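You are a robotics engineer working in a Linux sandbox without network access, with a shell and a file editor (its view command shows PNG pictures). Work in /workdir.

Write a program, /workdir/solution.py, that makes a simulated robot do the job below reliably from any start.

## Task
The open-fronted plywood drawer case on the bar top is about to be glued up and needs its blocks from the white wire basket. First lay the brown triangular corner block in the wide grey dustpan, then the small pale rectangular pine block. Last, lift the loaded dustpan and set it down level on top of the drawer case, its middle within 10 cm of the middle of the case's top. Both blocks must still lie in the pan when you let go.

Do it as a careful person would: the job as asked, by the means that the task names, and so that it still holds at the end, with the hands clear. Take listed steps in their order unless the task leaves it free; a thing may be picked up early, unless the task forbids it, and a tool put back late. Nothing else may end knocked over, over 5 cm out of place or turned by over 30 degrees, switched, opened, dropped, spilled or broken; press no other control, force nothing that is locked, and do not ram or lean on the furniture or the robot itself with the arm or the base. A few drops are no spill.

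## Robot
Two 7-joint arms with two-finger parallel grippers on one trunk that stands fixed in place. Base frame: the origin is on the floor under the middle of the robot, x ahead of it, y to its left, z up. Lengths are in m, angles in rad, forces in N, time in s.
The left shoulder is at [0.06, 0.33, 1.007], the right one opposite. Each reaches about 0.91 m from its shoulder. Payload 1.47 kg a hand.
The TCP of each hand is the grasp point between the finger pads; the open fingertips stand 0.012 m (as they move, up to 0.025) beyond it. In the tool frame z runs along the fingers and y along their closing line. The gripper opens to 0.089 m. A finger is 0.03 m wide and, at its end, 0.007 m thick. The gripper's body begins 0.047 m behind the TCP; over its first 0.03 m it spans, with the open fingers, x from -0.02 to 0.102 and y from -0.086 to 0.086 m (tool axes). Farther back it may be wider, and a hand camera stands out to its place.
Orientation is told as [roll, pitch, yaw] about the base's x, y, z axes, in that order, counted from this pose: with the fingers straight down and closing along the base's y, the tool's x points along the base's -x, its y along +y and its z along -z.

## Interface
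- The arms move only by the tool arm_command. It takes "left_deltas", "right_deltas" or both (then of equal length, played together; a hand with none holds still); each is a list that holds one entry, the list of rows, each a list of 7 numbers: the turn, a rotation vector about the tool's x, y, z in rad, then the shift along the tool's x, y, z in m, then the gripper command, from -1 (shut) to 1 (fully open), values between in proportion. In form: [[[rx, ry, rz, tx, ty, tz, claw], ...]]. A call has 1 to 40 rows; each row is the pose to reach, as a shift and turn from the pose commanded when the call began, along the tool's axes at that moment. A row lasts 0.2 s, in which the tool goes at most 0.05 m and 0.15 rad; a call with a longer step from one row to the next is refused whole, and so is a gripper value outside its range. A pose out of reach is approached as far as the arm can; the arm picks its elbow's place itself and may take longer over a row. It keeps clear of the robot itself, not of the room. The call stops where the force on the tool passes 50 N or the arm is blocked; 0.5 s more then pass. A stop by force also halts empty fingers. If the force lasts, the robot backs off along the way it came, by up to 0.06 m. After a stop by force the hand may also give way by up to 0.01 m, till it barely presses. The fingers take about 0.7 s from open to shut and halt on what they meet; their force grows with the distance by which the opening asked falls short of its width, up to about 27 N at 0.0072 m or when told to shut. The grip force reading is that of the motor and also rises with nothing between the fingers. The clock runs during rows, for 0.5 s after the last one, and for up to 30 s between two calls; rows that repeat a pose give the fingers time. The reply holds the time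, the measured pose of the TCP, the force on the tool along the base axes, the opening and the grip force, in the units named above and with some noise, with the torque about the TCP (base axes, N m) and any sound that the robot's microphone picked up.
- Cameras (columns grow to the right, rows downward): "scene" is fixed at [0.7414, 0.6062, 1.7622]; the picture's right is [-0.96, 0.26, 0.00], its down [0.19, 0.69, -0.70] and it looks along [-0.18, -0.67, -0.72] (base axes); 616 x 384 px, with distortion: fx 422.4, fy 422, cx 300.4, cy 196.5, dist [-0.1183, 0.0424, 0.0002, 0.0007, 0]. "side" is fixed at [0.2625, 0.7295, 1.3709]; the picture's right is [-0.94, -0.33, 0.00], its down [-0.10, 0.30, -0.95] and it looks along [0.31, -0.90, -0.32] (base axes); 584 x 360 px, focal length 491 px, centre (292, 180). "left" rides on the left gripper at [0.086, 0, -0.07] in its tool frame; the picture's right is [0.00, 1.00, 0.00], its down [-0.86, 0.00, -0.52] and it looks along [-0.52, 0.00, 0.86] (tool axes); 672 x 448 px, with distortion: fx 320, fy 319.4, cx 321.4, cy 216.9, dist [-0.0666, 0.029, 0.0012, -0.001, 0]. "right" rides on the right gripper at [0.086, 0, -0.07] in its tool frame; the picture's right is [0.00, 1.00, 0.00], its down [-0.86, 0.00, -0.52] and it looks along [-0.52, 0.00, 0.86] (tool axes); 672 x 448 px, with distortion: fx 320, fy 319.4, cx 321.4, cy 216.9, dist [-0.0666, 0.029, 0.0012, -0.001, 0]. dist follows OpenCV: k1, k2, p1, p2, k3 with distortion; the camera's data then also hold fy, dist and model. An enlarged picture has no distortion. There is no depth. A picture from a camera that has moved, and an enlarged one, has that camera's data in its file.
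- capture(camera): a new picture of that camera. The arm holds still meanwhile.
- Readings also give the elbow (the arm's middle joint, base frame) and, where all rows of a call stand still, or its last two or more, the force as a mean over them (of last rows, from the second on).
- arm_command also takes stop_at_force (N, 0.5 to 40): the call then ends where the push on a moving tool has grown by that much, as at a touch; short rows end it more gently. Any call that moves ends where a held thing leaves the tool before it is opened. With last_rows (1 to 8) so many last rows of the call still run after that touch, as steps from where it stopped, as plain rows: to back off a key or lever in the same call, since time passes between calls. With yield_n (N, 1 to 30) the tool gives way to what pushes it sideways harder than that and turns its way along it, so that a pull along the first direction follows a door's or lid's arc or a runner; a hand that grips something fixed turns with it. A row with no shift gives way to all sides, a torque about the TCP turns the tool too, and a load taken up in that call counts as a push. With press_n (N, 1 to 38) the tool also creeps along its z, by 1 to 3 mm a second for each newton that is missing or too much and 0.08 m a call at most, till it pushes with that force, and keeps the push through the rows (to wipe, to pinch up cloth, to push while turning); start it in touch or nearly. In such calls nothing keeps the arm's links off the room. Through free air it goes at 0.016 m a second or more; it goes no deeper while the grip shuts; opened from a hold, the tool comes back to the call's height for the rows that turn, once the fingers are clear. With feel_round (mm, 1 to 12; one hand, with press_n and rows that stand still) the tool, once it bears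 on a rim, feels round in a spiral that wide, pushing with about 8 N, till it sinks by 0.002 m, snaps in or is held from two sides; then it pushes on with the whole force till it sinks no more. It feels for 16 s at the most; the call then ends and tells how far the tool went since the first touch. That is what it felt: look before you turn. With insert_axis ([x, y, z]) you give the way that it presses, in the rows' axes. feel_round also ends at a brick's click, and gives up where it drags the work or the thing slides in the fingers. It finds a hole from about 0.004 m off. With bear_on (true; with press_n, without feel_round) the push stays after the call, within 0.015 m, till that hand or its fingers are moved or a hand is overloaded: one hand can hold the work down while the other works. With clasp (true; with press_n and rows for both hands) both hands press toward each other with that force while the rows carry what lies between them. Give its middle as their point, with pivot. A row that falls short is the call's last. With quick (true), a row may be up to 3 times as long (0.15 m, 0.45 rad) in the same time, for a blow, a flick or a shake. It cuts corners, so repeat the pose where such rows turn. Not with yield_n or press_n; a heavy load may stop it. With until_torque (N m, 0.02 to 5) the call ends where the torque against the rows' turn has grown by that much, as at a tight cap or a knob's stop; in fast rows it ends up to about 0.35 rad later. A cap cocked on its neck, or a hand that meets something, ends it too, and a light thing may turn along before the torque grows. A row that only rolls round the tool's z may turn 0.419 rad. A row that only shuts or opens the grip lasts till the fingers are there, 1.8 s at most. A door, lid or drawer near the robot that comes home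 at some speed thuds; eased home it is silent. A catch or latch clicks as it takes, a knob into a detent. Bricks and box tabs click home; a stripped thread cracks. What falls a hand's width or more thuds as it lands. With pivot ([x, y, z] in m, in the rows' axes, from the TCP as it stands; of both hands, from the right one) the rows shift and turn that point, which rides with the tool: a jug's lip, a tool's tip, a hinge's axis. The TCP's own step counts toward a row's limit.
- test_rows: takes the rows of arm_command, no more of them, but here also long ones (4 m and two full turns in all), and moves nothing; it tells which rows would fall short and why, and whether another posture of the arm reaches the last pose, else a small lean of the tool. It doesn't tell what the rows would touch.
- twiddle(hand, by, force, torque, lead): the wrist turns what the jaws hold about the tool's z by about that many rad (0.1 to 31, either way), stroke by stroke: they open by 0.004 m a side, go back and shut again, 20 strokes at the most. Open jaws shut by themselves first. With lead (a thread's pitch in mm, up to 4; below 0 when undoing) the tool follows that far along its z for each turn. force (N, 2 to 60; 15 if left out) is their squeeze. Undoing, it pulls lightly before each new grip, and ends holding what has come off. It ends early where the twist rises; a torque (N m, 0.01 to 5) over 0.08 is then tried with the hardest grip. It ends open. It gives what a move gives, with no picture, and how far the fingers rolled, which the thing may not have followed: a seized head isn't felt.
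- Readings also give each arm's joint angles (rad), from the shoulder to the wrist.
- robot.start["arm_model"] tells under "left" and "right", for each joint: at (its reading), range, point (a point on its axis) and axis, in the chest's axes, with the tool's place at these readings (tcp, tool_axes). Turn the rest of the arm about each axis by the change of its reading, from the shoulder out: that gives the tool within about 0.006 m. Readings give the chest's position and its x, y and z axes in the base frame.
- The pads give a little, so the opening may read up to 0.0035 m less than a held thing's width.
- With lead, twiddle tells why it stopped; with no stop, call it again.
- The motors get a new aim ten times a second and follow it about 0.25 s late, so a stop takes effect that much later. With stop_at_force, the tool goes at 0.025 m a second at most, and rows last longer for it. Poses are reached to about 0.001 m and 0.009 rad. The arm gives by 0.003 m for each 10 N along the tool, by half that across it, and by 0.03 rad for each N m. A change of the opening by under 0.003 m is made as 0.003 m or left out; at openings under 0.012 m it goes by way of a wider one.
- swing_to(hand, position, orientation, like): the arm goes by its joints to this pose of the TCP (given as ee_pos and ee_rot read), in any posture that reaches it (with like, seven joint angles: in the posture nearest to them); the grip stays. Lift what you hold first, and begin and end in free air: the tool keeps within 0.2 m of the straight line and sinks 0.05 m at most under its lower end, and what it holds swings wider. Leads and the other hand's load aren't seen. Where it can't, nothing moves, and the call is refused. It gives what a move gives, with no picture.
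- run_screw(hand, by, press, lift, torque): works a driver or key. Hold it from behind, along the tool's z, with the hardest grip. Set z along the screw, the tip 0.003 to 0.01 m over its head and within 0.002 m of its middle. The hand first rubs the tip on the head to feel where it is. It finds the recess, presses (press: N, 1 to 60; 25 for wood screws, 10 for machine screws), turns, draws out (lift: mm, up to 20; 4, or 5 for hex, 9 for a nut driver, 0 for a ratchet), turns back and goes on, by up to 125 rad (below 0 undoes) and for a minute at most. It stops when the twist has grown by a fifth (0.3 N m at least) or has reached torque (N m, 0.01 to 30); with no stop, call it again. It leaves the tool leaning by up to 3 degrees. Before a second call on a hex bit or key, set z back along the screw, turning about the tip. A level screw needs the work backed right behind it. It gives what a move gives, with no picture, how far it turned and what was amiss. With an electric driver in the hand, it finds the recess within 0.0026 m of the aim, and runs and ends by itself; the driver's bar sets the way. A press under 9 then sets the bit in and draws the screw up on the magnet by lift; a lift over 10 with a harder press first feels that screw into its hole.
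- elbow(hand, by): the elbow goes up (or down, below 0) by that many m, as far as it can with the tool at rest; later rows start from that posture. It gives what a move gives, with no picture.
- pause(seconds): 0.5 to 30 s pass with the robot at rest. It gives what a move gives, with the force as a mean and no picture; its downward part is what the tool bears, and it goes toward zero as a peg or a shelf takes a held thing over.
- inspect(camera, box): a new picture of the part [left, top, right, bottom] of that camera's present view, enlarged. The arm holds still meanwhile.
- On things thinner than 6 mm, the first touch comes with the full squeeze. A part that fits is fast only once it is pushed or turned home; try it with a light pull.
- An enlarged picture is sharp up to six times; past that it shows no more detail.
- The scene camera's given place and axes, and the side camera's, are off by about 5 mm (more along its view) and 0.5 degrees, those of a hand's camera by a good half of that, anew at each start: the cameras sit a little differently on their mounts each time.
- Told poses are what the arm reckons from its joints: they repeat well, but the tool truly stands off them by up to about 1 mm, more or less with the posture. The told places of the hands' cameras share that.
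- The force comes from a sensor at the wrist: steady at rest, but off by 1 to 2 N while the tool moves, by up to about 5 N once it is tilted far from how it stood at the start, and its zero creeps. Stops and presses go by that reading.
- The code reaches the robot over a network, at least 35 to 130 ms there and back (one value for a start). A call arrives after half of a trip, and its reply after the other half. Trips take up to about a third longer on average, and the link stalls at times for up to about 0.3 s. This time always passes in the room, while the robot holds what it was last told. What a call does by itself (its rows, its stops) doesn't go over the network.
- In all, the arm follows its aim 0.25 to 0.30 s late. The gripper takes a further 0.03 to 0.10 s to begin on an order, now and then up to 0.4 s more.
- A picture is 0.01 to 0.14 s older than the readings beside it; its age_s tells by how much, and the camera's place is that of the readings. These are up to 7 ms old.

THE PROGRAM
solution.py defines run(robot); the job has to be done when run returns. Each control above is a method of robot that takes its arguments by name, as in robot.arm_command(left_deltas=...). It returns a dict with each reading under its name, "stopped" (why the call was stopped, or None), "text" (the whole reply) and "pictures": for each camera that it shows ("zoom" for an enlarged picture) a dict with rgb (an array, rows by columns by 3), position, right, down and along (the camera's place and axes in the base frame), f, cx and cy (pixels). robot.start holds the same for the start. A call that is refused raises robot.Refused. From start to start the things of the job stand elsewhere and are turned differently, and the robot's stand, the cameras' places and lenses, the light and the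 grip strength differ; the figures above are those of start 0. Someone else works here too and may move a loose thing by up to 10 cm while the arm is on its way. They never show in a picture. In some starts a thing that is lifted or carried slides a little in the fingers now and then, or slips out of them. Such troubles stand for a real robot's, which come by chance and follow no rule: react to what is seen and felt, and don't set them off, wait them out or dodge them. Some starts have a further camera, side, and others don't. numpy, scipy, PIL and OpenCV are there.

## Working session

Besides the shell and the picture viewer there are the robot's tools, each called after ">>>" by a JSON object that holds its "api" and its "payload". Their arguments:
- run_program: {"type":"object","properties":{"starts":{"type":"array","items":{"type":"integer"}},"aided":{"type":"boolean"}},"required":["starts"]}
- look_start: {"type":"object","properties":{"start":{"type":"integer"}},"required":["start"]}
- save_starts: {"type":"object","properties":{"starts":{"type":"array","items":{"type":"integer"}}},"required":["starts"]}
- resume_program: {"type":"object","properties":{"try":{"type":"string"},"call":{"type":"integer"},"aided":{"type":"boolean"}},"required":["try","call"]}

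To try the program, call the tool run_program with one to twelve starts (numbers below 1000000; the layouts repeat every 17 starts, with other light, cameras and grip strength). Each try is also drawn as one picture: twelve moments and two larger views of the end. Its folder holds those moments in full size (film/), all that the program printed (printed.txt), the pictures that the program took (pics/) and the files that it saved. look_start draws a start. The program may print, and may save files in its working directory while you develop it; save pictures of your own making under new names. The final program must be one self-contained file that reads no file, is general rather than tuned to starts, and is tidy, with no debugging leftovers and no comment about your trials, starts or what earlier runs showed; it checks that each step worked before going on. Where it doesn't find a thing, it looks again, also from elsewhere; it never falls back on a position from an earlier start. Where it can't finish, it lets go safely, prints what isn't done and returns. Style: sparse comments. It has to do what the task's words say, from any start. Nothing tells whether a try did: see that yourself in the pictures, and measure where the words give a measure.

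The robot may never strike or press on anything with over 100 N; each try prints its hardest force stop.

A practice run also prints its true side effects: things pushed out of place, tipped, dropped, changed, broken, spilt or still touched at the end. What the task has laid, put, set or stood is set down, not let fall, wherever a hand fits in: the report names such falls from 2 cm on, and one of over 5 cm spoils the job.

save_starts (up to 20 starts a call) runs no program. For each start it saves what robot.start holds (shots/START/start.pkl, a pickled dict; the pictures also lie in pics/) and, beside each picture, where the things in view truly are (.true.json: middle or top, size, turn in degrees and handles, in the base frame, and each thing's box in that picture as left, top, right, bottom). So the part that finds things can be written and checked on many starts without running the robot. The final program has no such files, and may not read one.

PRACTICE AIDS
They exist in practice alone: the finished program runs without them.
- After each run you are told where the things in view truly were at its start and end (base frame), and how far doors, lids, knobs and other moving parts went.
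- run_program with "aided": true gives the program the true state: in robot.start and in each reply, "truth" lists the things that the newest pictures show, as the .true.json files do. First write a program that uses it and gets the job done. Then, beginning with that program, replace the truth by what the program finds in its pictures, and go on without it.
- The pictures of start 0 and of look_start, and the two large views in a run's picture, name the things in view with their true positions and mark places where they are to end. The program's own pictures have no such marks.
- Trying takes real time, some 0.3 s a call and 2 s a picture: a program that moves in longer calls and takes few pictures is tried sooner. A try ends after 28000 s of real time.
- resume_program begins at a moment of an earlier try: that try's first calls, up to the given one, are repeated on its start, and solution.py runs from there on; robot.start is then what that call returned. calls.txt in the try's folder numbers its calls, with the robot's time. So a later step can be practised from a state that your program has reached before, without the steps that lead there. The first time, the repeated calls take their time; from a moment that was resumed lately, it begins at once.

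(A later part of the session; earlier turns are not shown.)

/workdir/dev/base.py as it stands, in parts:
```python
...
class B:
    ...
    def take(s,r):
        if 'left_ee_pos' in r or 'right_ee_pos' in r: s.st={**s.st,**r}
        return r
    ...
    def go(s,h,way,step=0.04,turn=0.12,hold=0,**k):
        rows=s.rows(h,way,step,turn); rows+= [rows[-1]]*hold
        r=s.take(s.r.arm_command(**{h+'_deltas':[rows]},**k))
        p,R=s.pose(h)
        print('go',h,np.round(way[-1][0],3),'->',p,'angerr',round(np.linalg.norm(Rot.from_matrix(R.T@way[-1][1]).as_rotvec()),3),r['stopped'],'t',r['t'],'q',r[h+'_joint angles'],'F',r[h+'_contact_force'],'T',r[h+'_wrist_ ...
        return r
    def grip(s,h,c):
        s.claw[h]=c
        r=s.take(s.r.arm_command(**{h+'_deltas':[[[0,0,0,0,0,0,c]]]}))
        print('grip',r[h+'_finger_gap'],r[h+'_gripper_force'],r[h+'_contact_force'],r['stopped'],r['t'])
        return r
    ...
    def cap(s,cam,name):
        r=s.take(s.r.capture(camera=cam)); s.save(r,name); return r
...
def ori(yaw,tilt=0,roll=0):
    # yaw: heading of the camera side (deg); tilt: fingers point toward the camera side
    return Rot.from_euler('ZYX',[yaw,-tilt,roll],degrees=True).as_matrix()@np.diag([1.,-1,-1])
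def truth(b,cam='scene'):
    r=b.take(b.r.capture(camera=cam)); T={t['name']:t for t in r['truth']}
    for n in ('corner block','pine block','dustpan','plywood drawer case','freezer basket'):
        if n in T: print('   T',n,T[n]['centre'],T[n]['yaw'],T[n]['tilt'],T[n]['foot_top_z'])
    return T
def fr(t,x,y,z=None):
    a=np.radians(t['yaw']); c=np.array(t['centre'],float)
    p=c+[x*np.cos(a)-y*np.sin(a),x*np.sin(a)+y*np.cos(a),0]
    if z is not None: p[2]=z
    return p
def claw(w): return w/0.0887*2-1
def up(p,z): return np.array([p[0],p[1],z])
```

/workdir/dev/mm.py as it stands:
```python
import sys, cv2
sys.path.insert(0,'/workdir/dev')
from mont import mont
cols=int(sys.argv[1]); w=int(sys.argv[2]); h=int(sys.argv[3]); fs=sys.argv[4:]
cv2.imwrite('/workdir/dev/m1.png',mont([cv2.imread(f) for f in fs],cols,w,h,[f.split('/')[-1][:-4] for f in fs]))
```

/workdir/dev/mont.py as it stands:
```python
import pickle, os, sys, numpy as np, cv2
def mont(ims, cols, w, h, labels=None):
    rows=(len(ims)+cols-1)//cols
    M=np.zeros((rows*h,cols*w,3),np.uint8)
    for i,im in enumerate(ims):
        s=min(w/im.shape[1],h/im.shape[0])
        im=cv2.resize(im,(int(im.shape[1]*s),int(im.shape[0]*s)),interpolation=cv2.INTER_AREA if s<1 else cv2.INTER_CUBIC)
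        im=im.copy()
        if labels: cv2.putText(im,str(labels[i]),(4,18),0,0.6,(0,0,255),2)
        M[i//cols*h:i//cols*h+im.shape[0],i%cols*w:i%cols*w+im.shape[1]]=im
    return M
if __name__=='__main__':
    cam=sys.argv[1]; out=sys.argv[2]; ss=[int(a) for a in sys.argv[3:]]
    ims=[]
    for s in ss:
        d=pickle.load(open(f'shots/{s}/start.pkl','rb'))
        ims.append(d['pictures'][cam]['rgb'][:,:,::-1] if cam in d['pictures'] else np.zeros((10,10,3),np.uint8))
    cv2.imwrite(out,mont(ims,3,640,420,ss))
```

View /workdir/runs/003_start4/film.png

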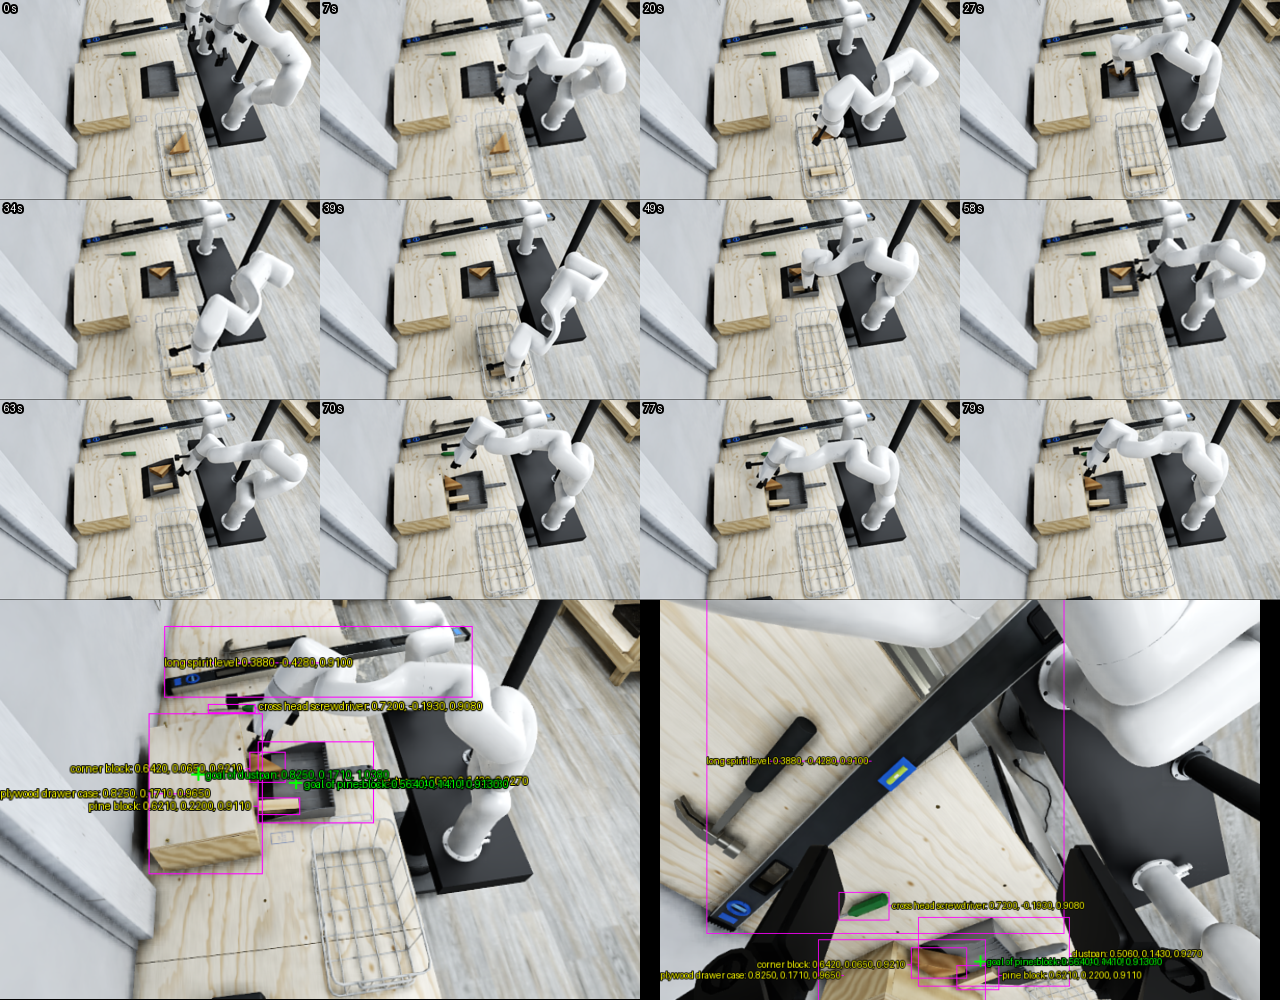

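```bash
cd /workdir; sed -n 36,46p runs/003_start4/calls.txt; cat > dev/e3.py <<'E'
def run(robot):
    b=B(robot); T=truth(b); h='left'
    for tilt,low in ((30,0.012),(30,0.02),(15,0.012),(3,0.012),(45,0.012)):
        print('=========',tilt,low)
        T=truth(b); pan=T['dustpan']; t=np.radians(tilt); R=ori(pan['yaw'],tilt)
        # lowest corner of fingertip at height low; front corner on the wall
        z=0.895+low+0.025*np.cos(t)+0.015*np.sin(t); x=-0.043-0.025*np.sin(t)-0.015*np.cos(t)
        p=fr(pan,x-0.008,0,z); b.claw[h]=claw(0.05)
        b.go(h,[(up(p,1.03),R),(p,R)])
        b.grip(h,claw(0.028))
        p=fr(pan,x+0.003,0,z)
        b.go(h,[(p,R)],step=0.004)
        b.grip(h,-1); truth(b); b.cap(h,f'g{tilt}')
        b.go(h,[(p+[0,0,0.05],R)],step=0.01,hold=3); truth(b); b.cap(h,f'l{tilt}')
        b.take(robot.pause(seconds=10)); truth(b)
        b.go(h,[(p+[0,0.03,0.08],R),(p+[0.0,-0.03,0.08],R),(p+[0,0,0.05],R)],step=0.02,hold=3); truth(b)
        b.go(h,[(p,R)],step=0.01)
        b.grip(h,claw(0.05))
        b.go(h,[(p-R[:,2]*0.08,R)])
E
sed -i "s/for n in ('corner block','pine block','dustpan','plywood drawer case','freezer basket')/for n in ('dustpan',)/" dev/base.py
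cat dev/base.py dev/e3.py > solution.py
```

```text
36 46.7 s capture
37 46.8 s capture
38 49.3 s arm_command
39 49.4 s capture
40 50.4 s arm_command
41 50.5 s capture
42 52.1 s arm_command
43 53.9 s arm_command
44 54.0 s capture
45 57.9 s arm_command
46 59.1 s arm_command
```

>>> {"api": "resume_program", "payload": {"try": "003_start4", "call": 42, "aided": true}}

```text
start 4: the program ran to its end; ended at 183 s after 86 calls; force stops 0; side effects: none; picture: runs/004_start4/film.png
truly, at the start (base frame, m): corner block middle [0.45, 0.49, 0.92], turned -90.0 degrees; dustpan middle [0.426, 0.069, 0.927], turned -2.0 degrees; pine block middle [0.45, 0.63, 0.91], turned 0.0 degrees; plywood drawer case middle [0.825, 0.171, 0.965], turned 94.0 degrees; dishwasher start button middle [0.3, 0.08, 0.819], slid to -0.0 (shut 0.0, open 0.002); cancel button middle [0.3, 0.175, 0.815], slid to -0.0 (shut 0.0, open 0.002); rinse program button middle [0.3, 0.224, 0.815], slid to -0.0 (shut 0.0, open 0.002)
truly, at the end (base frame, m): corner block middle [0.511, -0.01, 0.918], turned -143.0 degrees; dustpan middle [0.459, 0.067, 0.927], turned -2.0 degrees; pine block middle [0.529, 0.136, 0.908], turned -3.0 degrees; plywood drawer case middle [0.825, 0.171, 0.965], turned 94.0 degrees; long spirit level middle [0.388, -0.428, 0.91], turned -172.0 degrees; cross head screwdriver middle [0.72, -0.193, 0.908], turned -4.0 degrees
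truly, parts that move: dishwasher start button slides from 0 (shut) to 2 (open) mm: -0 at the start, -0 to -0 on the way, -0 at the end; cancel button slides from 0 (shut) to 2 (open) mm: -0 at the start, -0 to -0 on the way, -0 at the end; rinse program button slides from 0 (shut) to 2 (open) mm: -0 at the start, -0 to -0 on the way, -0 at the end; heavy program button slides from 0 (shut) to 2 (open) mm: -0 at the start, -0 to -0 on the way, -0 at the end; normal program button slides from 0 (shut) to 2 (open) mm: -0 at the start, -0 to -0 on the way, -0 at the end; eco program button slides from 0 (shut) to 2 (open) mm: -0 at the start, -0 to -0 on the way, -0 at the end; glass program button slides from 0 (shut) to 2 (open) mm: -0 at the start, -0 to -0 on the way, -0 at the end; rapid program button slides from 0 (shut) to 2 (open) mm: -0 at the start, -0 to -0 on the way, -0 at the end
.9 q [0.417, -0.206, 0.246, 2.218, 0.024, 1.082, 0.613] F [-0.2, 0.4, -3.8] T [-0.02, 0.36, 0.0] gap 0.0215 20.2 []
   T dustpan [0.453, 0.068, 0.976] -2.0 1 [0.941, 1.01]
   T dustpan [0.453, 0.068, 0.976] -2.0 1 [0.941, 1.01]
go left [0.392 0.069 0.983] -> [0.3917 0.0683 0.9827] angerr 0.005 None t 151.8 q [0.412, -0.208, 0.253, 2.22, 0.024, 1.075, 0.614] F [-0.3, 0.4, -4.0] T [-0.02, 0.34, 0.01] gap 0.0215 19.9 []
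   T dustpan [0.454, 0.066, 0.976] -2.0 1 [0.942, 1.01]
go left [0.392 0.069 0.933] -> [0.3922 0.0685 0.9338] angerr 0.013 None t 153.5 q [0.41, -0.159, 0.265, 2.321, 0.005, 0.922, 0.634] F [0.1, 0.8, -2.0] T [-0.05, -0.03, 0.14] gap 0.0215 20.0 []
grip 0.0499 0.0 [-0.1, 0.5, 0.0] None 154.9
go left [0.388 0.069 1.013] -> [0.388  0.0694 1.0125] angerr 0.002 None t 156.0 q [0.408, -0.237, 0.255, 2.162, 0.033, 1.166, 0.607] F [-0.2, 0.4, -0.2] T [-0.05, -0.03, 0.0] gap 0.0499 0.1 []
========= 45 0.012
   T dustpan [0.454, 0.067, 0.927] -2.0 0 [0.895, 0.959]
go left [0.375 0.07  0.935] -> [0.3748 0.07   0.9349] angerr 0.003 None t 158.7 q [0.033, -0.607, 0.822, 2.801, -0.546, 0.257, 1.346] F [-0.1, 0.1, 0.4] T [-0.06, 0.05, 0.02] gap 0.0499 0.0 []
grip 0.0281 0.0 [-0.2, 0.2, 0.4] None 159.7
go left [0.386 0.069 0.935] -> [0.3854 0.0695 0.936 ] angerr 0.003 None t 160.9 q [-0.019, -0.581, 0.838, 2.777, -0.567, 0.237, 1.342] F [-0.8, 0.5, 0.2] T [-0.06, 0.01, 0.02] gap 0.0281 0.1 []
grip 0.022 19.6 [-0.3, -0.3, 0.5] None 162.6
   T dustpan [0.459, 0.067, 0.927] -2.0 0 [0.895, 0.959]
go left [0.386 0.069 0.985] -> [0.3864 0.0698 0.9841] angerr 0.008 None t 165.0 q [0.175, -0.62, 0.642, 2.721, -0.459, 0.394, 1.173] F [-0.2, 0.2, -3.5] T [-0.02, 0.46, 0.01] gap 0.022 20.0 []
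   T dustpan [0.46, 0.067, 0.973] -2.0 2 [0.936, 1.011]
   T dustpan [0.459, 0.067, 0.974] -2.0 2 [0.937, 1.01]
go left [0.386 0.069 0.985] -> [0.3857 0.0697 0.985 ] angerr 0.002 None t 178.9 q [0.173, -0.63, 0.648, 2.726, -0.461, 0.387, 1.176] F [-0.2, 0.4, -3.5] T [-0.03, 0.46, -0.01] gap 0.022 20.2 []
   T dustpan [0.459, 0.067, 0.975] -2.0 1 [0.939, 1.011]
go left [0.386 0.069 0.935] -> [0.3853 0.0692 0.9363] angerr 0.007 None t 180.7 q [-0.003, -0.574, 0.813, 2.779, -0.625, 0.234, 1.382] F [0.5, 0.1, -1.7] T [-0.1, 0.06, -0.08] gap 0.022 19.7 []
grip 0.0508 0.1 [0.0, 0.2, 0.4] None 182.0
go left [0.329 0.071 0.992] -> [0.3296 0.0716 0.9915] angerr 0.009 None t 183.0 q [0.417, -0.787, 0.583, 2.801, -0.398, 0.548, 1.215] F [0.1, 0.3, 0.5] T [-0.08, 0.07, 0.0] gap 0.0505 0.1 []
```

```bash
cd /workdir; sed 's/ q \[[^]]*\]//; s/go left \[[^]]*\] //' runs/004_start4/printed.txt | grep -v "^grip" | cut -c1-160 | grep -A1 "=====\|gap 0.02[0-4]" | grep -v "^--" | head -70; cd runs/004_start4/pics; ls *left.png
```

```text
========= 30 0.012
   T dustpan [0.426, 0.069, 0.927] -2.0 0 [0.895, 0.959]
-> [0.3606 0.0719 0.9859] angerr 0.006 None t 60.7 F [-0.1, -0.2, -3.6] T [0.03, 0.39, 0.03] gap 0.022 20.7 []
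   T dustpan [0.431, 0.07, 0.965] -2.0 13 [0.896, 1.034]
-> [0.3602 0.0713 0.9868] angerr 0.007 None t 74.5 F [-0.2, -0.1, -3.4] T [0.04, 0.4, 0.03] gap 0.022 19.9 []
   T dustpan [0.431, 0.069, 0.966] -2.0 12 [0.898, 1.034]
-> [0.3612 0.0707 0.9366] angerr 0.004 None t 76.5 F [-0.2, 0.2, 0.0] T [0.01, -0.15, 0.02] gap 0.022 19.5 []
-> [0.321  0.0728 1.0058] angerr 0.004 None t 78.9 F [0.0, -0.3, 0.4] T [0.01, 0.03, 0.05] gap 0.0499 0.1 []
========= 30 0.02
   T dustpan [0.433, 0.068, 0.927] -2.0 0 [0.895, 0.959]
-> [0.3676 0.0699 0.9939] angerr 0.004 None t 86.6 F [-0.1, 0.0, -2.3] T [-0.07, 0.09, 0.07] gap 0.022 20.3 []
   T dustpan [0.437, 0.068, 0.965] -2.0 13 [0.895, 1.035]
-> [0.3678 0.07   0.9942] angerr 0.008 None t 100.5 F [-0.8, -0.4, -1.5] T [-0.04, -0.06, -0.05] gap 0.022 18.8 []
   T dustpan [0.437, 0.067, 0.965] -3.0 13 [0.895, 1.035]
-> [0.367  0.0705 0.9448] angerr 0.004 None t 102.4 F [-1.1, 0.4, -0.6] T [-0.02, -0.08, 0.07] gap 0.022 20.1 []
-> [0.327  0.0714 1.0131] angerr 0.003 None t 104.5 F [-0.3, 0.0, -0.4] T [-0.03, -0.05, 0.03] gap 0.0496 0.1 []
========= 15 0.012
   T dustpan [0.438, 0.068, 0.927] -2.0 0 [0.895, 0.959]
-> [0.377  0.0705 0.9849] angerr 0.002 None t 112.1 F [-0.2, 0.2, -3.2] T [-0.03, 0.25, 0.02] gap 0.0215 19.9 []
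   T dustpan [0.444, 0.068, 0.964] -2.0 13 [0.895, 1.032]
-> [0.3772 0.0701 0.9847] angerr 0.004 None t 126.0 F [-0.7, 0.2, -1.3] T [-0.23, -0.16, -0.05] gap 0.0215 19.6 []
   T dustpan [0.446, 0.068, 0.963] -2.0 13 [0.895, 1.031]
-> [0.3775 0.0694 0.9354] angerr 0.004 None t 128.0 F [-0.7, 0.3, 0.2] T [-0.08, -0.16, 0.05] gap 0.0215 20.0 []
-> [0.3555 0.0719 1.012 ] angerr 0.009 None t 130.2 F [-0.5, 0.6, -0.1] T [-0.09, -0.08, 0.0] gap 0.0499 0.0 []
========= 3 0.012
   T dustpan [0.448, 0.067, 0.927] -2.0 0 [0.895, 0.959]
-> [0.3916 0.0698 0.9825] angerr 0.003 None t 137.9 F [-0.2, 0.4, -3.8] T [-0.02, 0.36, 0.0] gap 0.0215 20.2 []
   T dustpan [0.453, 0.068, 0.976] -2.0 1 [0.941, 1.01]
-> [0.3917 0.0683 0.9827] angerr 0.005 None t 151.8 F [-0.3, 0.4, -4.0] T [-0.02, 0.34, 0.01] gap 0.0215 19.9 []
   T dustpan [0.454, 0.066, 0.976] -2.0 1 [0.942, 1.01]
-> [0.3922 0.0685 0.9338] angerr 0.013 None t 153.5 F [0.1, 0.8, -2.0] T [-0.05, -0.03, 0.14] gap 0.0215 20.0 []
-> [0.388  0.0694 1.0125] angerr 0.002 None t 156.0 F [-0.2, 0.4, -0.2] T [-0.05, -0.03, 0.0] gap 0.0499 0.1 []
========= 45 0.012
   T dustpan [0.454, 0.067, 0.927] -2.0 0 [0.895, 0.959]
-> [0.3864 0.0698 0.9841] angerr 0.008 None t 165.0 F [-0.2, 0.2, -3.5] T [-0.02, 0.46, 0.01] gap 0.022 20.0 []
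   T dustpan [0.46, 0.067, 0.973] -2.0 2 [0.936, 1.011]
-> [0.3857 0.0697 0.985 ] angerr 0.002 None t 178.9 F [-0.2, 0.4, -3.5] T [-0.03, 0.46, -0.01] gap 0.022 20.2 []
   T dustpan [0.459, 0.067, 0.975] -2.0 1 [0.939, 1.011]
-> [0.3853 0.0692 0.9363] angerr 0.007 None t 180.7 F [0.5, 0.1, -1.7] T [-0.1, 0.06, -0.08] gap 0.022 19.7 []
-> [0.3296 0.0716 0.9915] angerr 0.009 None t 183.0 F [0.1, 0.3, 0.5] T [-0.08, 0.07, 0.0] gap 0.0505 0.1 []
060_left.png
063_left.png
078_left.png
081_left.png
096_left.png
099_left.png
114_left.png
117_left.png
132_left.png
135_left.png
```

```bash
cd /workdir/runs/004_start4/pics; python3 ../../../dev/mm.py 3 600 400 060_left.png 114_left.png 132_left.png 063_left.png 117_left.png 135_left.png
```

```text
(no output)
```

View /workdir/dev/m1.png

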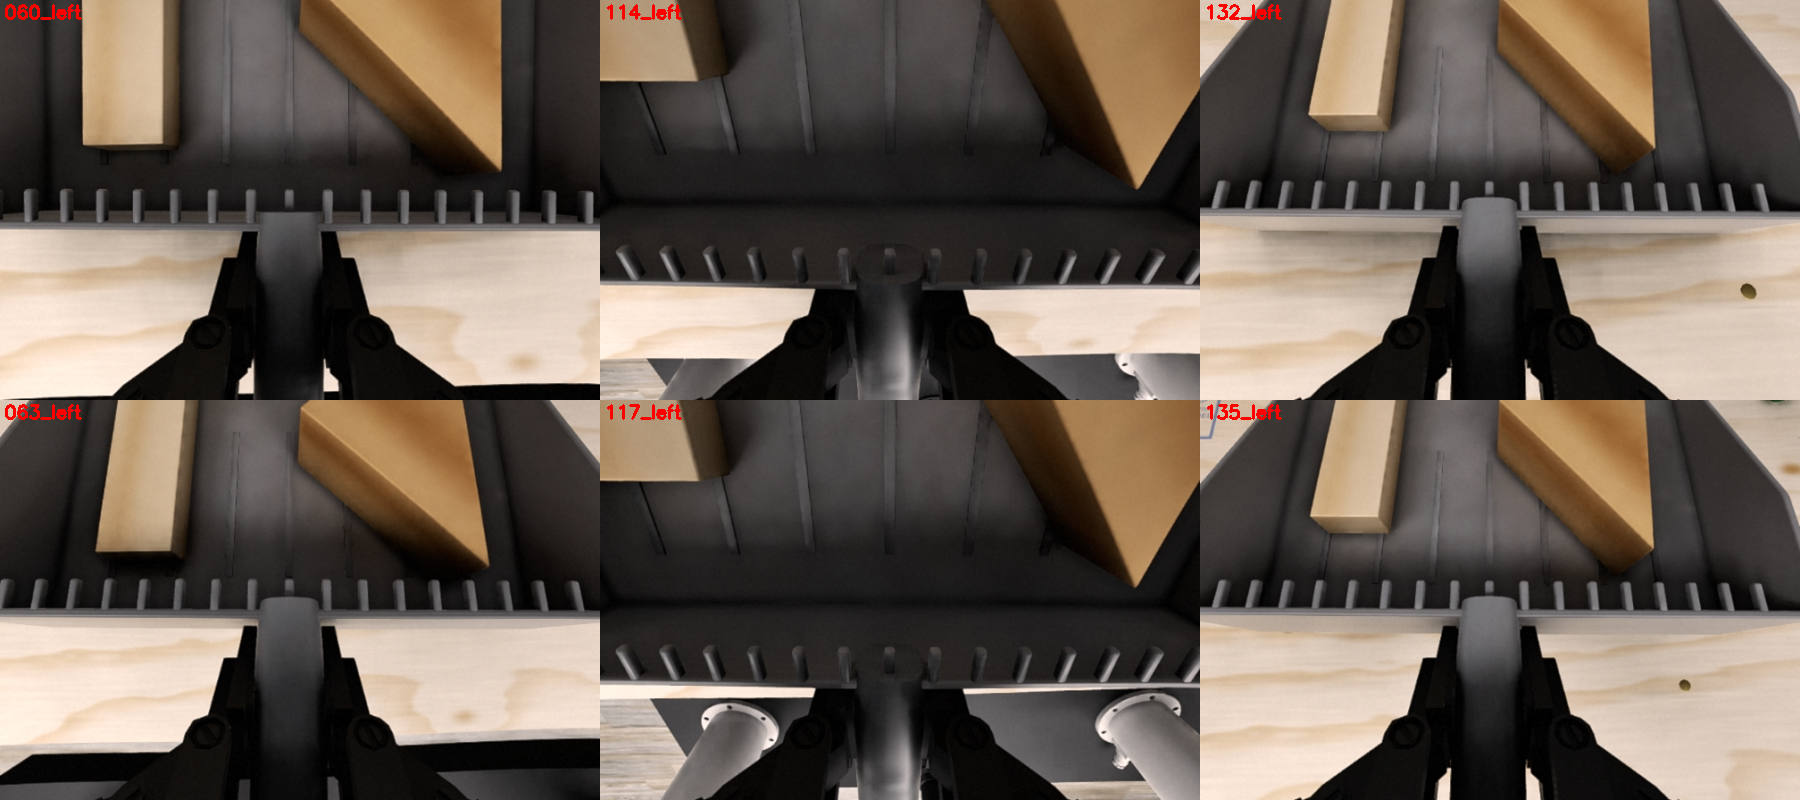

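```bash
cd /workdir; cat > dev/e4.py <<'E'
import io, contextlib
def quiet(f,*a,**k):
    with contextlib.redirect_stdout(io.StringIO()): return f(*a,**k)
def push(b,pan,lift):
    q=fr(pan,0.16,0,0.895+lift+0.003+0.025); R=ori(0,0)
    quiet(b.go,'right',[(up(q,1.12),R),(q+[0,0,0.015],R)])
    out=[]
    for d in np.arange(0.0,0.045,0.004):
        r=quiet(b.go,'right',[(q-[0,0,d],R)],hold=2)
        out.append(f"{1000*(q[2]-r['right_ee_pos'][2]):.0f}:{r['right_contact_force'][2]:.1f}/{r['left_wrist_torque'][1]:.2f}/{r['left_finger_gap']*1000:.1f}")
        if r['left_finger_gap']<0.001: break
    print(' '.join(out))
    quiet(b.go,'right',[(up(q,1.12),R),([0.5,-0.25,1.15],R)]); truth(b)
def run(robot):
    b=B(robot); T=truth(b); h='left'
    b.claw['right']=-1
    quiet(b.go,'right',[([0.45,-0.3,1.2],ori(-60))]); quiet(b.go,'right',[([0.5,-0.25,1.15],ori(0))])
    def lift(p,R,pan):
        quiet(b.grip,h,-1)
        b.go(h,[(p+[0,0,0.07],R)],step=0.01,hold=3); truth(b)
        push(b,pan,0.07)
        quiet(b.go,h,[(p,R)],step=0.01,stop_at_force=8)
        quiet(b.grip,h,claw(0.05))
        quiet(b.go,h,[(p-R[:,2]*0.08,R)])
    for tilt,x,dz in ((45,-0.068,-0.009),(52,-0.075,0.0),(55,-0.075,0.004),(2,-0.056,-0.013)):
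        print('=========',tilt,x,dz)
        T=truth(b); pan=T['dustpan']; R=ori(pan['yaw'],tilt)
        p=fr(pan,x,0,0.944+dz); b.claw[h]=claw(0.05)
        quiet(b.go,h,[(up(p-[0.008,0,0],1.03),R),(p-[0.008,0,0],R)])
        quiet(b.grip,h,claw(0.028)); b.go(h,[(p,R)],step=0.004); truth(b)
        lift(p,R,pan)
    for y,z in ((0.035,0.928),):
        print('========= wall',y)
        T=truth(b); pan=T['dustpan']; R=ori(pan['yaw']+90,0)
        p=fr(pan,-0.039,y,z); b.claw[h]=claw(0.035)
        quiet(b.go,h,[(up(p,1.05),R)]); quiet(b.go,h,[(p,R)],stop_at_force=5)
        lift(p,R,pan)
E
cat dev/base.py dev/e4.py > solution.py
```

```text
(no output)
```

>>> {"api": "resume_program", "payload": {"try": "003_start4", "call": 42, "aided": true}}

```text
start 4: the program ran to its end; ended at 190 s after 131 calls; force stops 0; side effects: none; picture: runs/005_start4/film.png
truly, at the start (base frame, m): corner block middle [0.45, 0.49, 0.92], turned -90.0 degrees; dustpan middle [0.426, 0.069, 0.927], turned -2.0 degrees; pine block middle [0.45, 0.63, 0.91], turned 0.0 degrees; plywood drawer case middle [0.825, 0.171, 0.965], turned 94.0 degrees; dishwasher start button middle [0.3, 0.08, 0.819], slid to -0.0 (shut 0.0, open 0.002); cancel button middle [0.3, 0.175, 0.815], slid to -0.0 (shut 0.0, open 0.002); rinse program button middle [0.3, 0.224, 0.815], slid to -0.0 (shut 0.0, open 0.002)
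truly, at the end (base frame, m): corner block middle [0.485, -0.007, 0.918], turned -137.0 degrees; dustpan middle [0.443, 0.069, 0.927], turned -2.0 degrees; pine block middle [0.49, 0.138, 0.908], turned -2.0 degrees; plywood drawer case middle [0.825, 0.171, 0.965], turned 94.0 degrees; long spirit level middle [0.388, -0.428, 0.91], turned -172.0 degrees; cross head screwdriver middle [0.72, -0.193, 0.908], turned -4.0 degrees
truly, parts that move: dishwasher start button slides from 0 (shut) to 2 (open) mm: -0 at the start, -0 to -0 on the way, -0 at the end; cancel button slides from 0 (shut) to 2 (open) mm: -0 at the start, -0 to -0 on the way, -0 at the end; rinse program button slides from 0 (shut) to 2 (open) mm: -0 at the start, -0 to -0 on the way, -0 at the end; dishwasher door turns from 0 (shut) to 88 (open) degrees: 0 at the start, 0 to 0 on the way, 0 at the end
-226:0.1/0.45/22.0 -226:0.1/0.46/22.0 -226:0.0/0.46/22.0 -226:0.1/0.46/22.0 -226:0.0/0.45/22.0
   T dustpan [0.43, 0.069, 0.993] -2.0 4 [0.951, 1.035]
========= 55 -0.075 0.004
   T dustpan [0.431, 0.068, 0.927] -2.0 0 [0.895, 0.959]
go left [0.356 0.071 0.948] -> [0.3561 0.0698 0.9478] angerr 0.004 None t 110.3 q [0.01, -0.843, 0.983, 2.894, -0.489, 0.185, 1.447] F [-0.2, 0.0, 0.4] T [-0.06, 0.06, 0.02] gap 0.0275 0.0 []
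   T dustpan [0.431, 0.068, 0.927] -2.0 0 [0.895, 0.959]
go left [0.356 0.071 1.018] -> [0.3555 0.0705 1.0173] angerr 0.003 None t 114.3 q [0.216, -0.867, 0.728, 2.808, -0.431, 0.403, 1.244] F [-0.1, 0.0, -3.5] T [-0.01, 0.46, 0.03] gap 0.022 20.1 []
   T dustpan [0.43, 0.069, 0.992] -2.0 4 [0.949, 1.036]
-226:-0.1/0.45/22.0 -226:-0.1/0.45/22.0 -226:0.0/0.46/22.0 -226:-0.2/0.46/22.0 -226:-0.1/0.46/22.0 -226:-0.1/0.45/22.0 -226:-0.1/0.46/22.0 -226:-0.2/0.46/22.0 -226:-0.1/0.45/22.0 -226:-0.1/0.46/22.0 -226:0.0/0.48/22.0 -226:0.0/0.47/22.0
   T dustpan [0.43, 0.068, 0.992] -2.0 4 [0.949, 1.036]
========= 2 -0.056 -0.013
   T dustpan [0.432, 0.068, 0.927] -2.0 0 [0.895, 0.959]
go left [0.376 0.07  0.931] -> [0.3761 0.0696 0.9308] angerr 0.005 None t 137.3 q [0.508, -0.176, 0.185, 2.342, 0.012, 0.949, 0.648] F [-1.1, 0.5, 0.0] T [-0.08, -0.03, -0.01] gap 0.0275 0.0 []
   T dustpan [0.437, 0.068, 0.927] -2.0 0 [0.895, 0.959]
go left [0.376 0.07  1.001] -> [0.375  0.0697 1.0009] angerr 0.005 None t 141.7 q [0.504, -0.253, 0.183, 2.21, 0.023, 1.15, 0.637] F [-0.2, 0.3, -4.0] T [0.0, 0.34, 0.0] gap 0.0215 20.2 []
   T dustpan [0.436, 0.068, 0.997] -2.0 0 [0.964, 1.029]
-226:0.1/0.32/21.5 -226:0.1/0.35/21.5 -226:0.1/0.31/21.5 -226:0.0/0.34/21.5 -226:0.0/0.33/21.5 -226:0.0/0.32/21.5 -226:0.1/0.34/21.5 -226:0.0/0.32/21.5 -226:0.0/0.33/21.5 -226:0.0/0.33/21.5 -226:0.1/0.32/21.5 -226:0.0/0.33/21.5
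   T dustpan [0.436, 0.068, 0.997] -2.0 0 [0.964, 1.029]
========= wall 0.035
   T dustpan [0.438, 0.068, 0.927] -2.0 0 [0.895, 0.959]
go left [0.4   0.104 0.998] -> [0.4003 0.1047 0.9985] angerr 0.003 None t 172.6 q [0.318, -0.232, 0.246, 2.187, 0.059, 1.182, 2.07] F [-0.2, 0.5, -3.9] T [0.09, 0.27, 0.01] gap 0.0032 16.7 []
   T dustpan [0.443, 0.069, 0.997] -2.0 1 [0.963, 1.032]
-226:-0.1/0.28/3.2 -226:-0.1/0.29/3.2 -226:-0.1/0.28/3.2 -226:-0.1/0.29/3.2 -226:-0.1/0.27/3.2 -226:-0.1/0.28/3.2 -226:-0.1/0.29/3.2 -226:0.0/0.28/3.2 -226:0.0/0.29/3.2 -226:-0.1/0.30/3.2 -226:-0.2/0.29/3.2 -226:0.0/0.29/3.2
   T dustpan [0.443, 0.069, 0.997] -2.0 1 [0.963, 1.032]
```

```bash
cd /workdir; sed 's/ q \[[^]]*\]//; s/go left \[[^]]*\] //' runs/005_start4/printed.txt | cut -c1-260
```

```text
   T dustpan [0.426, 0.069, 0.927] -2.0 0 [0.895, 0.959]
========= 45 -0.068 -0.009
   T dustpan [0.426, 0.069, 0.927] -2.0 0 [0.895, 0.959]
-> [0.3586 0.0712 0.9353] angerr 0.004 None t 59.6 F [-0.6, -0.2, 0.5] T [-0.02, 0.04, 0.04] gap 0.0281 0.1 []
   T dustpan [0.432, 0.069, 0.927] -2.0 0 [0.895, 0.959]
-> [0.3577 0.0721 1.0045] angerr 0.002 None t 63.3 F [-0.1, -0.1, -3.5] T [0.02, 0.44, 0.04] gap 0.022 19.5 []
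   T dustpan [0.431, 0.069, 0.996] -2.0 1 [0.961, 1.03]
-226:0.2/0.51/22.0 -226:0.1/0.49/22.0 -226:0.2/0.49/22.0 -226:0.2/0.49/22.0 -226:0.2/0.50/22.0 -226:0.2/0.49/22.0 -226:0.1/0.49/22.0 -226:0.2/0.49/22.0 -226:0.2/0.49/22.0 -226:0.3/0.49/22.0 -226:0.3/0.47/22.0 -226:0.1/0.48/22.0
   T dustpan [0.432, 0.069, 0.995] -2.0 1 [0.961, 1.03]
========= 52 -0.075 0.0
   T dustpan [0.431, 0.068, 0.927] -2.0 0 [0.895, 0.959]
-> [0.3564 0.0696 0.9446] angerr 0.005 None t 85.3 F [-0.2, -0.2, 0.3] T [-0.04, 0.04, 0.06] gap 0.0275 0.0 []
   T dustpan [0.431, 0.068, 0.927] -2.0 0 [0.895, 0.959]
-> [0.3555 0.0717 1.0142] angerr 0.007 None t 89.1 F [0.0, -0.1, -3.4] T [0.01, 0.47, 0.05] gap 0.022 20.2 []
   T dustpan [0.43, 0.069, 0.993] -2.0 4 [0.951, 1.035]
-226:0.1/0.46/22.0 -226:0.1/0.46/22.0 -226:0.1/0.45/22.0 -226:0.1/0.46/22.0 -226:0.1/0.44/22.0 -226:0.0/0.47/22.0 -226:-0.1/0.46/22.0 -226:0.1/0.45/22.0 -226:0.1/0.46/22.0 -226:0.0/0.46/22.0 -226:0.1/0.46/22.0 -226:0.0/0.45/22.0
   T dustpan [0.43, 0.069, 0.993] -2.0 4 [0.951, 1.035]
========= 55 -0.075 0.004
   T dustpan [0.431, 0.068, 0.927] -2.0 0 [0.895, 0.959]
-> [0.3561 0.0698 0.9478] angerr 0.004 None t 110.3 F [-0.2, 0.0, 0.4] T [-0.06, 0.06, 0.02] gap 0.0275 0.0 []
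   T dustpan [0.431, 0.068, 0.927] -2.0 0 [0.895, 0.959]
-> [0.3555 0.0705 1.0173] angerr 0.003 None t 114.3 F [-0.1, 0.0, -3.5] T [-0.01, 0.46, 0.03] gap 0.022 20.1 []
   T dustpan [0.43, 0.069, 0.992] -2.0 4 [0.949, 1.036]
-226:-0.1/0.45/22.0 -226:-0.1/0.45/22.0 -226:0.0/0.46/22.0 -226:-0.2/0.46/22.0 -226:-0.1/0.46/22.0 -226:-0.1/0.45/22.0 -226:-0.1/0.46/22.0 -226:-0.2/0.46/22.0 -226:-0.1/0.45/22.0 -226:-0.1/0.46/22.0 -226:0.0/0.48/22.0 -226:0.0/0.47/22.0
   T dustpan [0.43, 0.068, 0.992] -2.0 4 [0.949, 1.036]
========= 2 -0.056 -0.013
   T dustpan [0.432, 0.068, 0.927] -2.0 0 [0.895, 0.959]
-> [0.3761 0.0696 0.9308] angerr 0.005 None t 137.3 F [-1.1, 0.5, 0.0] T [-0.08, -0.03, -0.01] gap 0.0275 0.0 []
   T dustpan [0.437, 0.068, 0.927] -2.0 0 [0.895, 0.959]
-> [0.375  0.0697 1.0009] angerr 0.005 None t 141.7 F [-0.2, 0.3, -4.0] T [0.0, 0.34, 0.0] gap 0.0215 20.2 []
   T dustpan [0.436, 0.068, 0.997] -2.0 0 [0.964, 1.029]
-226:0.1/0.32/21.5 -226:0.1/0.35/21.5 -226:0.1/0.31/21.5 -226:0.0/0.34/21.5 -226:0.0/0.33/21.5 -226:0.0/0.32/21.5 -226:0.1/0.34/21.5 -226:0.0/0.32/21.5 -226:0.0/0.33/21.5 -226:0.0/0.33/21.5 -226:0.1/0.32/21.5 -226:0.0/0.33/21.5
   T dustpan [0.436, 0.068, 0.997] -2.0 0 [0.964, 1.029]
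========= wall 0.035
   T dustpan [0.438, 0.068, 0.927] -2.0 0 [0.895, 0.959]
-> [0.4003 0.1047 0.9985] angerr 0.003 None t 172.6 F [-0.2, 0.5, -3.9] T [0.09, 0.27, 0.01] gap 0.0032 16.7 []
   T dustpan [0.443, 0.069, 0.997] -2.0 1 [0.963, 1.032]
-226:-0.1/0.28/3.2 -226:-0.1/0.29/3.2 -226:-0.1/0.28/3.2 -226:-0.1/0.29/3.2 -226:-0.1/0.27/3.2 -226:-0.1/0.28/3.2 -226:-0.1/0.29/3.2 -226:0.0/0.28/3.2 -226:0.0/0.29/3.2 -226:-0.1/0.30/3.2 -226:-0.2/0.29/3.2 -226:0.0/0.29/3.2
   T dustpan [0.443, 0.069, 0.997] -2.0 1 [0.963, 1.032]
```

```bash
cd /workdir; python3 - <<'E'
s=open('dev/e4.py').read()
s=s.replace("quiet(b.go,'right',[([0.45,-0.3,1.2],ori(-60))]); quiet(b.go,'right',[([0.5,-0.25,1.15],ori(0))])","b.go('right',[([0.4,-0.35,1.2],ori(120))]); b.go('right',[([0.5,-0.25,1.15],ori(0))])")
s=s.replace("((45,-0.068,-0.009),(52,-0.075,0.0),(55,-0.075,0.004),(2,-0.056,-0.013))","((45,-0.068,-0.009),(45,-0.085,-0.009),(55,-0.075,0.001),(2,-0.056,-0.013))")
s=s.replace("np.arange(0.0,0.045,0.004)","np.arange(-0.004,0.045,0.004)")
open('dev/e4.py','w').write(s)
E
cat dev/base.py dev/e4.py > solution.py
```

```text
(no output)
```

>>> {"api": "resume_program", "payload": {"try": "003_start4", "call": 42, "aided": true}}

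```text
start 4: the program ran to its end; ended at 234 s after 136 calls; force stops 0; side effects: none; picture: runs/006_start4/film.png
truly, at the start (base frame, m): corner block middle [0.45, 0.49, 0.92], turned -90.0 degrees; dustpan middle [0.426, 0.069, 0.927], turned -2.0 degrees; pine block middle [0.45, 0.63, 0.91], turned 0.0 degrees; plywood drawer case middle [0.825, 0.171, 0.965], turned 94.0 degrees; dishwasher start button middle [0.3, 0.08, 0.819], slid to -0.0 (shut 0.0, open 0.002); cancel button middle [0.3, 0.175, 0.815], slid to -0.0 (shut 0.0, open 0.002); rinse program button middle [0.3, 0.224, 0.815], slid to -0.0 (shut 0.0, open 0.002)
truly, at the end (base frame, m): corner block middle [0.496, -0.051, 0.918], turned -137.0 degrees; dustpan middle [0.446, 0.071, 0.927], turned -2.0 degrees; pine block middle [0.512, 0.036, 0.908], turned -7.0 degrees; plywood drawer case middle [0.825, 0.171, 0.965], turned 94.0 degrees; cross head screwdriver middle [0.72, -0.193, 0.908], turned -4.0 degrees
truly, parts that move: dishwasher start button slides from 0 (shut) to 2 (open) mm: -0 at the start, -0 to -0 on the way, -0 at the end; cancel button slides from 0 (shut) to 2 (open) mm: -0 at the start, -0 to -0 on the way, -0 at the end; rinse program button slides from 0 (shut) to 2 (open) mm: -0 at the start, -0 to -0 on the way, -0 at the end; dishwasher door turns from 0 (shut) to 88 (open) degrees: 0 at the start, 0 to 0 on the way, 0 at the end
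:0.6/0.67/22.0 20:0.3/0.59/22.0 24:1.1/0.75/22.0 28:1.2/0.73/22.0 32:1.0/0.76/22.0 36:1.5/0.77/22.0 40:1.3/0.74/22.0 44:1.6/0.83/22.0
   T dustpan [0.429, 0.068, 0.977] -2.0 8 [0.92, 1.033]
========= 55 -0.075 0.001
   T dustpan [0.431, 0.067, 0.927] -2.0 0 [0.895, 0.959]
go left [0.356 0.07  0.945] -> [0.3559 0.0693 0.9453] angerr 0.004 None t 132.8 q [0.0, -0.841, 1.0, 2.894, -0.466, 0.182, 1.436] F [-0.1, 0.1, 0.1] T [-0.07, 0.02, 0.03] gap 0.0275 0.0 []
   T dustpan [0.431, 0.067, 0.927] -2.0 0 [0.895, 0.959]
go left [0.356 0.07  1.015] -> [0.3565 0.0696 1.0139] angerr 0.003 None t 136.7 q [0.194, -0.871, 0.754, 2.812, -0.417, 0.387, 1.244] F [-0.1, 0.2, -3.6] T [-0.03, 0.46, 0.01] gap 0.022 19.9 []
   T dustpan [0.431, 0.067, 0.994] -2.0 1 [0.959, 1.03]
-4:-0.1/0.50/22.0 -0:-0.3/0.51/22.0 4:-0.1/0.49/22.0 8:1.6/0.89/22.0 12:2.2/0.92/22.0 16:1.7/0.87/22.0 20:2.3/0.95/22.0 24:2.6/0.96/22.0 28:2.1/0.89/22.0 32:2.3/0.93/22.0 36:2.2/0.89/22.0 40:2.4/0.94/22.0 44:1.6/0.80/22.0
   T dustpan [0.429, 0.068, 0.978] -2.0 9 [0.921, 1.036]
========= 2 -0.056 -0.013
   T dustpan [0.431, 0.067, 0.927] -2.0 0 [0.895, 0.959]
go left [0.375 0.069 0.931] -> [0.375  0.0689 0.9309] angerr 0.004 None t 166.8 q [0.471, -0.182, 0.223, 2.347, 0.021, 0.946, 0.642] F [-1.0, 0.3, 0.0] T [-0.06, -0.01, 0.01] gap 0.0275 0.0 []
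   T dustpan [0.436, 0.067, 0.927] -2.0 0 [0.895, 0.959]
go left [0.375 0.069 1.001] -> [0.3744 0.0699 1.0009] angerr 0.005 None t 171.0 q [0.468, -0.257, 0.215, 2.211, 0.033, 1.15, 0.625] F [-0.1, 0.3, -3.9] T [0.0, 0.37, 0.01] gap 0.0215 19.8 []
   T dustpan [0.436, 0.068, 0.996] -2.0 0 [0.964, 1.029]
-4:-0.1/0.36/21.5 -0:-0.1/0.38/21.5 4:-0.1/0.37/21.5 8:0.0/0.36/21.5 12:0.5/0.42/21.5 17:-0.1/0.36/21.5 20:0.4/0.40/21.5 24:0.0/0.37/21.5 28:0.3/0.40/21.5 33:0.3/0.38/21.5 36:0.4/0.40/21.5 40:0.2/0.37/21.5 44:0.0/0.38/21.5
   T dustpan [0.438, 0.068, 0.983] -2.0 13 [0.913, 1.052]
========= wall 0.035
   T dustpan [0.441, 0.067, 0.927] -2.0 0 [0.895, 0.959]
go left [0.403 0.103 0.998] -> [0.403  0.1036 0.9981] angerr 0.002 None t 208.8 q [0.222, -0.225, 0.332, 2.176, 0.08, 1.183, 2.053] F [-0.2, 0.5, -3.9] T [0.1, 0.29, 0.0] gap 0.0032 17.4 []
   T dustpan [0.446, 0.067, 0.996] -2.0 1 [0.962, 1.031]
-4:0.1/0.28/3.2 -0:-0.2/0.29/3.2 3:1.2/0.53/3.2 8:1.9/0.63/4.1 12:2.2/0.66/4.9 17:2.2/0.69/5.5 19:2.4/0.70/6.1 25:2.2/0.70/6.7 27:2.4/0.69/7.2 33:2.4/0.67/8.1 34:2.7/0.61/5.2 34:9.0/0.63/5.2 36:17.8/0.61/5.5
   T dustpan [0.446, 0.07, 0.973] -2.0 22 [0.895, 1.051]
```

```bash
cd /workdir; sed 's/ q \[[^]]*\]//; s/go left \[[^]]*\] //' runs/006_start4/printed.txt | cut -c1-260
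```

```text
   T dustpan [0.426, 0.069, 0.927] -2.0 0 [0.895, 0.959]
go right [ 0.4  -0.35  1.2 ] -> [ 0.3998 -0.3495  1.1997] angerr 0.005 None t 56.3 F [-0.1, 0.5, 0.3] T [-0.05, -0.01, 0.0] gap 0.0 15.2 []
go right [ 0.5  -0.25  1.15] -> [ 0.5002 -0.2508  1.1512] angerr 0.005 None t 60.5 F [-0.1, -0.4, 0.3] T [0.03, -0.03, 0.0] gap 0.0 14.7 []
========= 45 -0.068 -0.009
   T dustpan [0.426, 0.069, 0.927] -2.0 0 [0.895, 0.959]
-> [0.3583 0.0713 0.9354] angerr 0.005 None t 65.5 F [-0.5, -0.1, 0.7] T [-0.02, 0.05, 0.03] gap 0.0281 0.1 []
   T dustpan [0.432, 0.069, 0.927] -2.0 0 [0.895, 0.959]
-> [0.358  0.0714 1.0037] angerr 0.004 None t 69.3 F [-0.1, -0.2, -3.5] T [0.03, 0.45, 0.04] gap 0.022 19.8 []
   T dustpan [0.432, 0.069, 0.994] -2.0 1 [0.959, 1.029]
-4:0.3/0.46/22.0 -0:0.0/0.45/22.0 3:0.6/0.48/22.0 7:2.7/0.99/22.0 11:4.7/1.34/22.0 18:0.5/0.51/22.0 20:1.0/0.64/22.0 24:2.7/1.00/22.0 27:3.8/1.16/22.0 32:3.6/1.10/22.0 38:2.4/0.85/22.0 39:2.6/1.03/22.0 45:1.5/0.73/22.0
   T dustpan [0.429, 0.07, 0.977] -2.0 9 [0.917, 1.036]
========= 45 -0.085 -0.009
   T dustpan [0.432, 0.068, 0.927] -2.0 0 [0.895, 0.959]
-> [0.3471 0.0711 0.935 ] angerr 0.006 None t 99.9 F [-0.2, -0.1, 0.3] T [-0.04, 0.01, 0.03] gap 0.0275 0.1 []
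   T dustpan [0.434, 0.068, 0.927] -2.0 0 [0.895, 0.959]
-> [0.3472 0.0715 1.0037] angerr 0.009 None t 103.7 F [-0.4, -0.1, -3.5] T [0.02, 0.47, 0.04] gap 0.022 19.5 []
   T dustpan [0.434, 0.068, 0.994] -2.0 0 [0.961, 1.028]
-3:-0.1/0.49/22.0 0:0.0/0.49/22.0 4:0.9/0.72/22.0 8:1.0/0.75/22.0 12:0.6/0.65/22.0 16:0.6/0.67/22.0 20:0.3/0.59/22.0 24:1.1/0.75/22.0 28:1.2/0.73/22.0 32:1.0/0.76/22.0 36:1.5/0.77/22.0 40:1.3/0.74/22.0 44:1.6/0.83/22.0
   T dustpan [0.429, 0.068, 0.977] -2.0 8 [0.92, 1.033]
========= 55 -0.075 0.001
   T dustpan [0.431, 0.067, 0.927] -2.0 0 [0.895, 0.959]
-> [0.3559 0.0693 0.9453] angerr 0.004 None t 132.8 F [-0.1, 0.1, 0.1] T [-0.07, 0.02, 0.03] gap 0.0275 0.0 []
   T dustpan [0.431, 0.067, 0.927] -2.0 0 [0.895, 0.959]
-> [0.3565 0.0696 1.0139] angerr 0.003 None t 136.7 F [-0.1, 0.2, -3.6] T [-0.03, 0.46, 0.01] gap 0.022 19.9 []
   T dustpan [0.431, 0.067, 0.994] -2.0 1 [0.959, 1.03]
-4:-0.1/0.50/22.0 -0:-0.3/0.51/22.0 4:-0.1/0.49/22.0 8:1.6/0.89/22.0 12:2.2/0.92/22.0 16:1.7/0.87/22.0 20:2.3/0.95/22.0 24:2.6/0.96/22.0 28:2.1/0.89/22.0 32:2.3/0.93/22.0 36:2.2/0.89/22.0 40:2.4/0.94/22.0 44:1.6/0.80/22.0
   T dustpan [0.429, 0.068, 0.978] -2.0 9 [0.921, 1.036]
========= 2 -0.056 -0.013
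   T dustpan [0.431, 0.067, 0.927] -2.0 0 [0.895, 0.959]
-> [0.375  0.0689 0.9309] angerr 0.004 None t 166.8 F [-1.0, 0.3, 0.0] T [-0.06, -0.01, 0.01] gap 0.0275 0.0 []
   T dustpan [0.436, 0.067, 0.927] -2.0 0 [0.895, 0.959]
-> [0.3744 0.0699 1.0009] angerr 0.005 None t 171.0 F [-0.1, 0.3, -3.9] T [0.0, 0.37, 0.01] gap 0.0215 19.8 []
   T dustpan [0.436, 0.068, 0.996] -2.0 0 [0.964, 1.029]
-4:-0.1/0.36/21.5 -0:-0.1/0.38/21.5 4:-0.1/0.37/21.5 8:0.0/0.36/21.5 12:0.5/0.42/21.5 17:-0.1/0.36/21.5 20:0.4/0.40/21.5 24:0.0/0.37/21.5 28:0.3/0.40/21.5 33:0.3/0.38/21.5 36:0.4/0.40/21.5 40:0.2/0.37/21.5 44:0.0/0.38/21.5
   T dustpan [0.438, 0.068, 0.983] -2.0 13 [0.913, 1.052]
========= wall 0.035
   T dustpan [0.441, 0.067, 0.927] -2.0 0 [0.895, 0.959]
-> [0.403  0.1036 0.9981] angerr 0.002 None t 208.8 F [-0.2, 0.5, -3.9] T [0.1, 0.29, 0.0] gap 0.0032 17.4 []
   T dustpan [0.446, 0.067, 0.996] -2.0 1 [0.962, 1.031]
-4:0.1/0.28/3.2 -0:-0.2/0.29/3.2 3:1.2/0.53/3.2 8:1.9/0.63/4.1 12:2.2/0.66/4.9 17:2.2/0.69/5.5 19:2.4/0.70/6.1 25:2.2/0.70/6.7 27:2.4/0.69/7.2 33:2.4/0.67/8.1 34:2.7/0.61/5.2 34:9.0/0.63/5.2 36:17.8/0.61/5.5
   T dustpan [0.446, 0.07, 0.973] -2.0 22 [0.895, 1.051]
```

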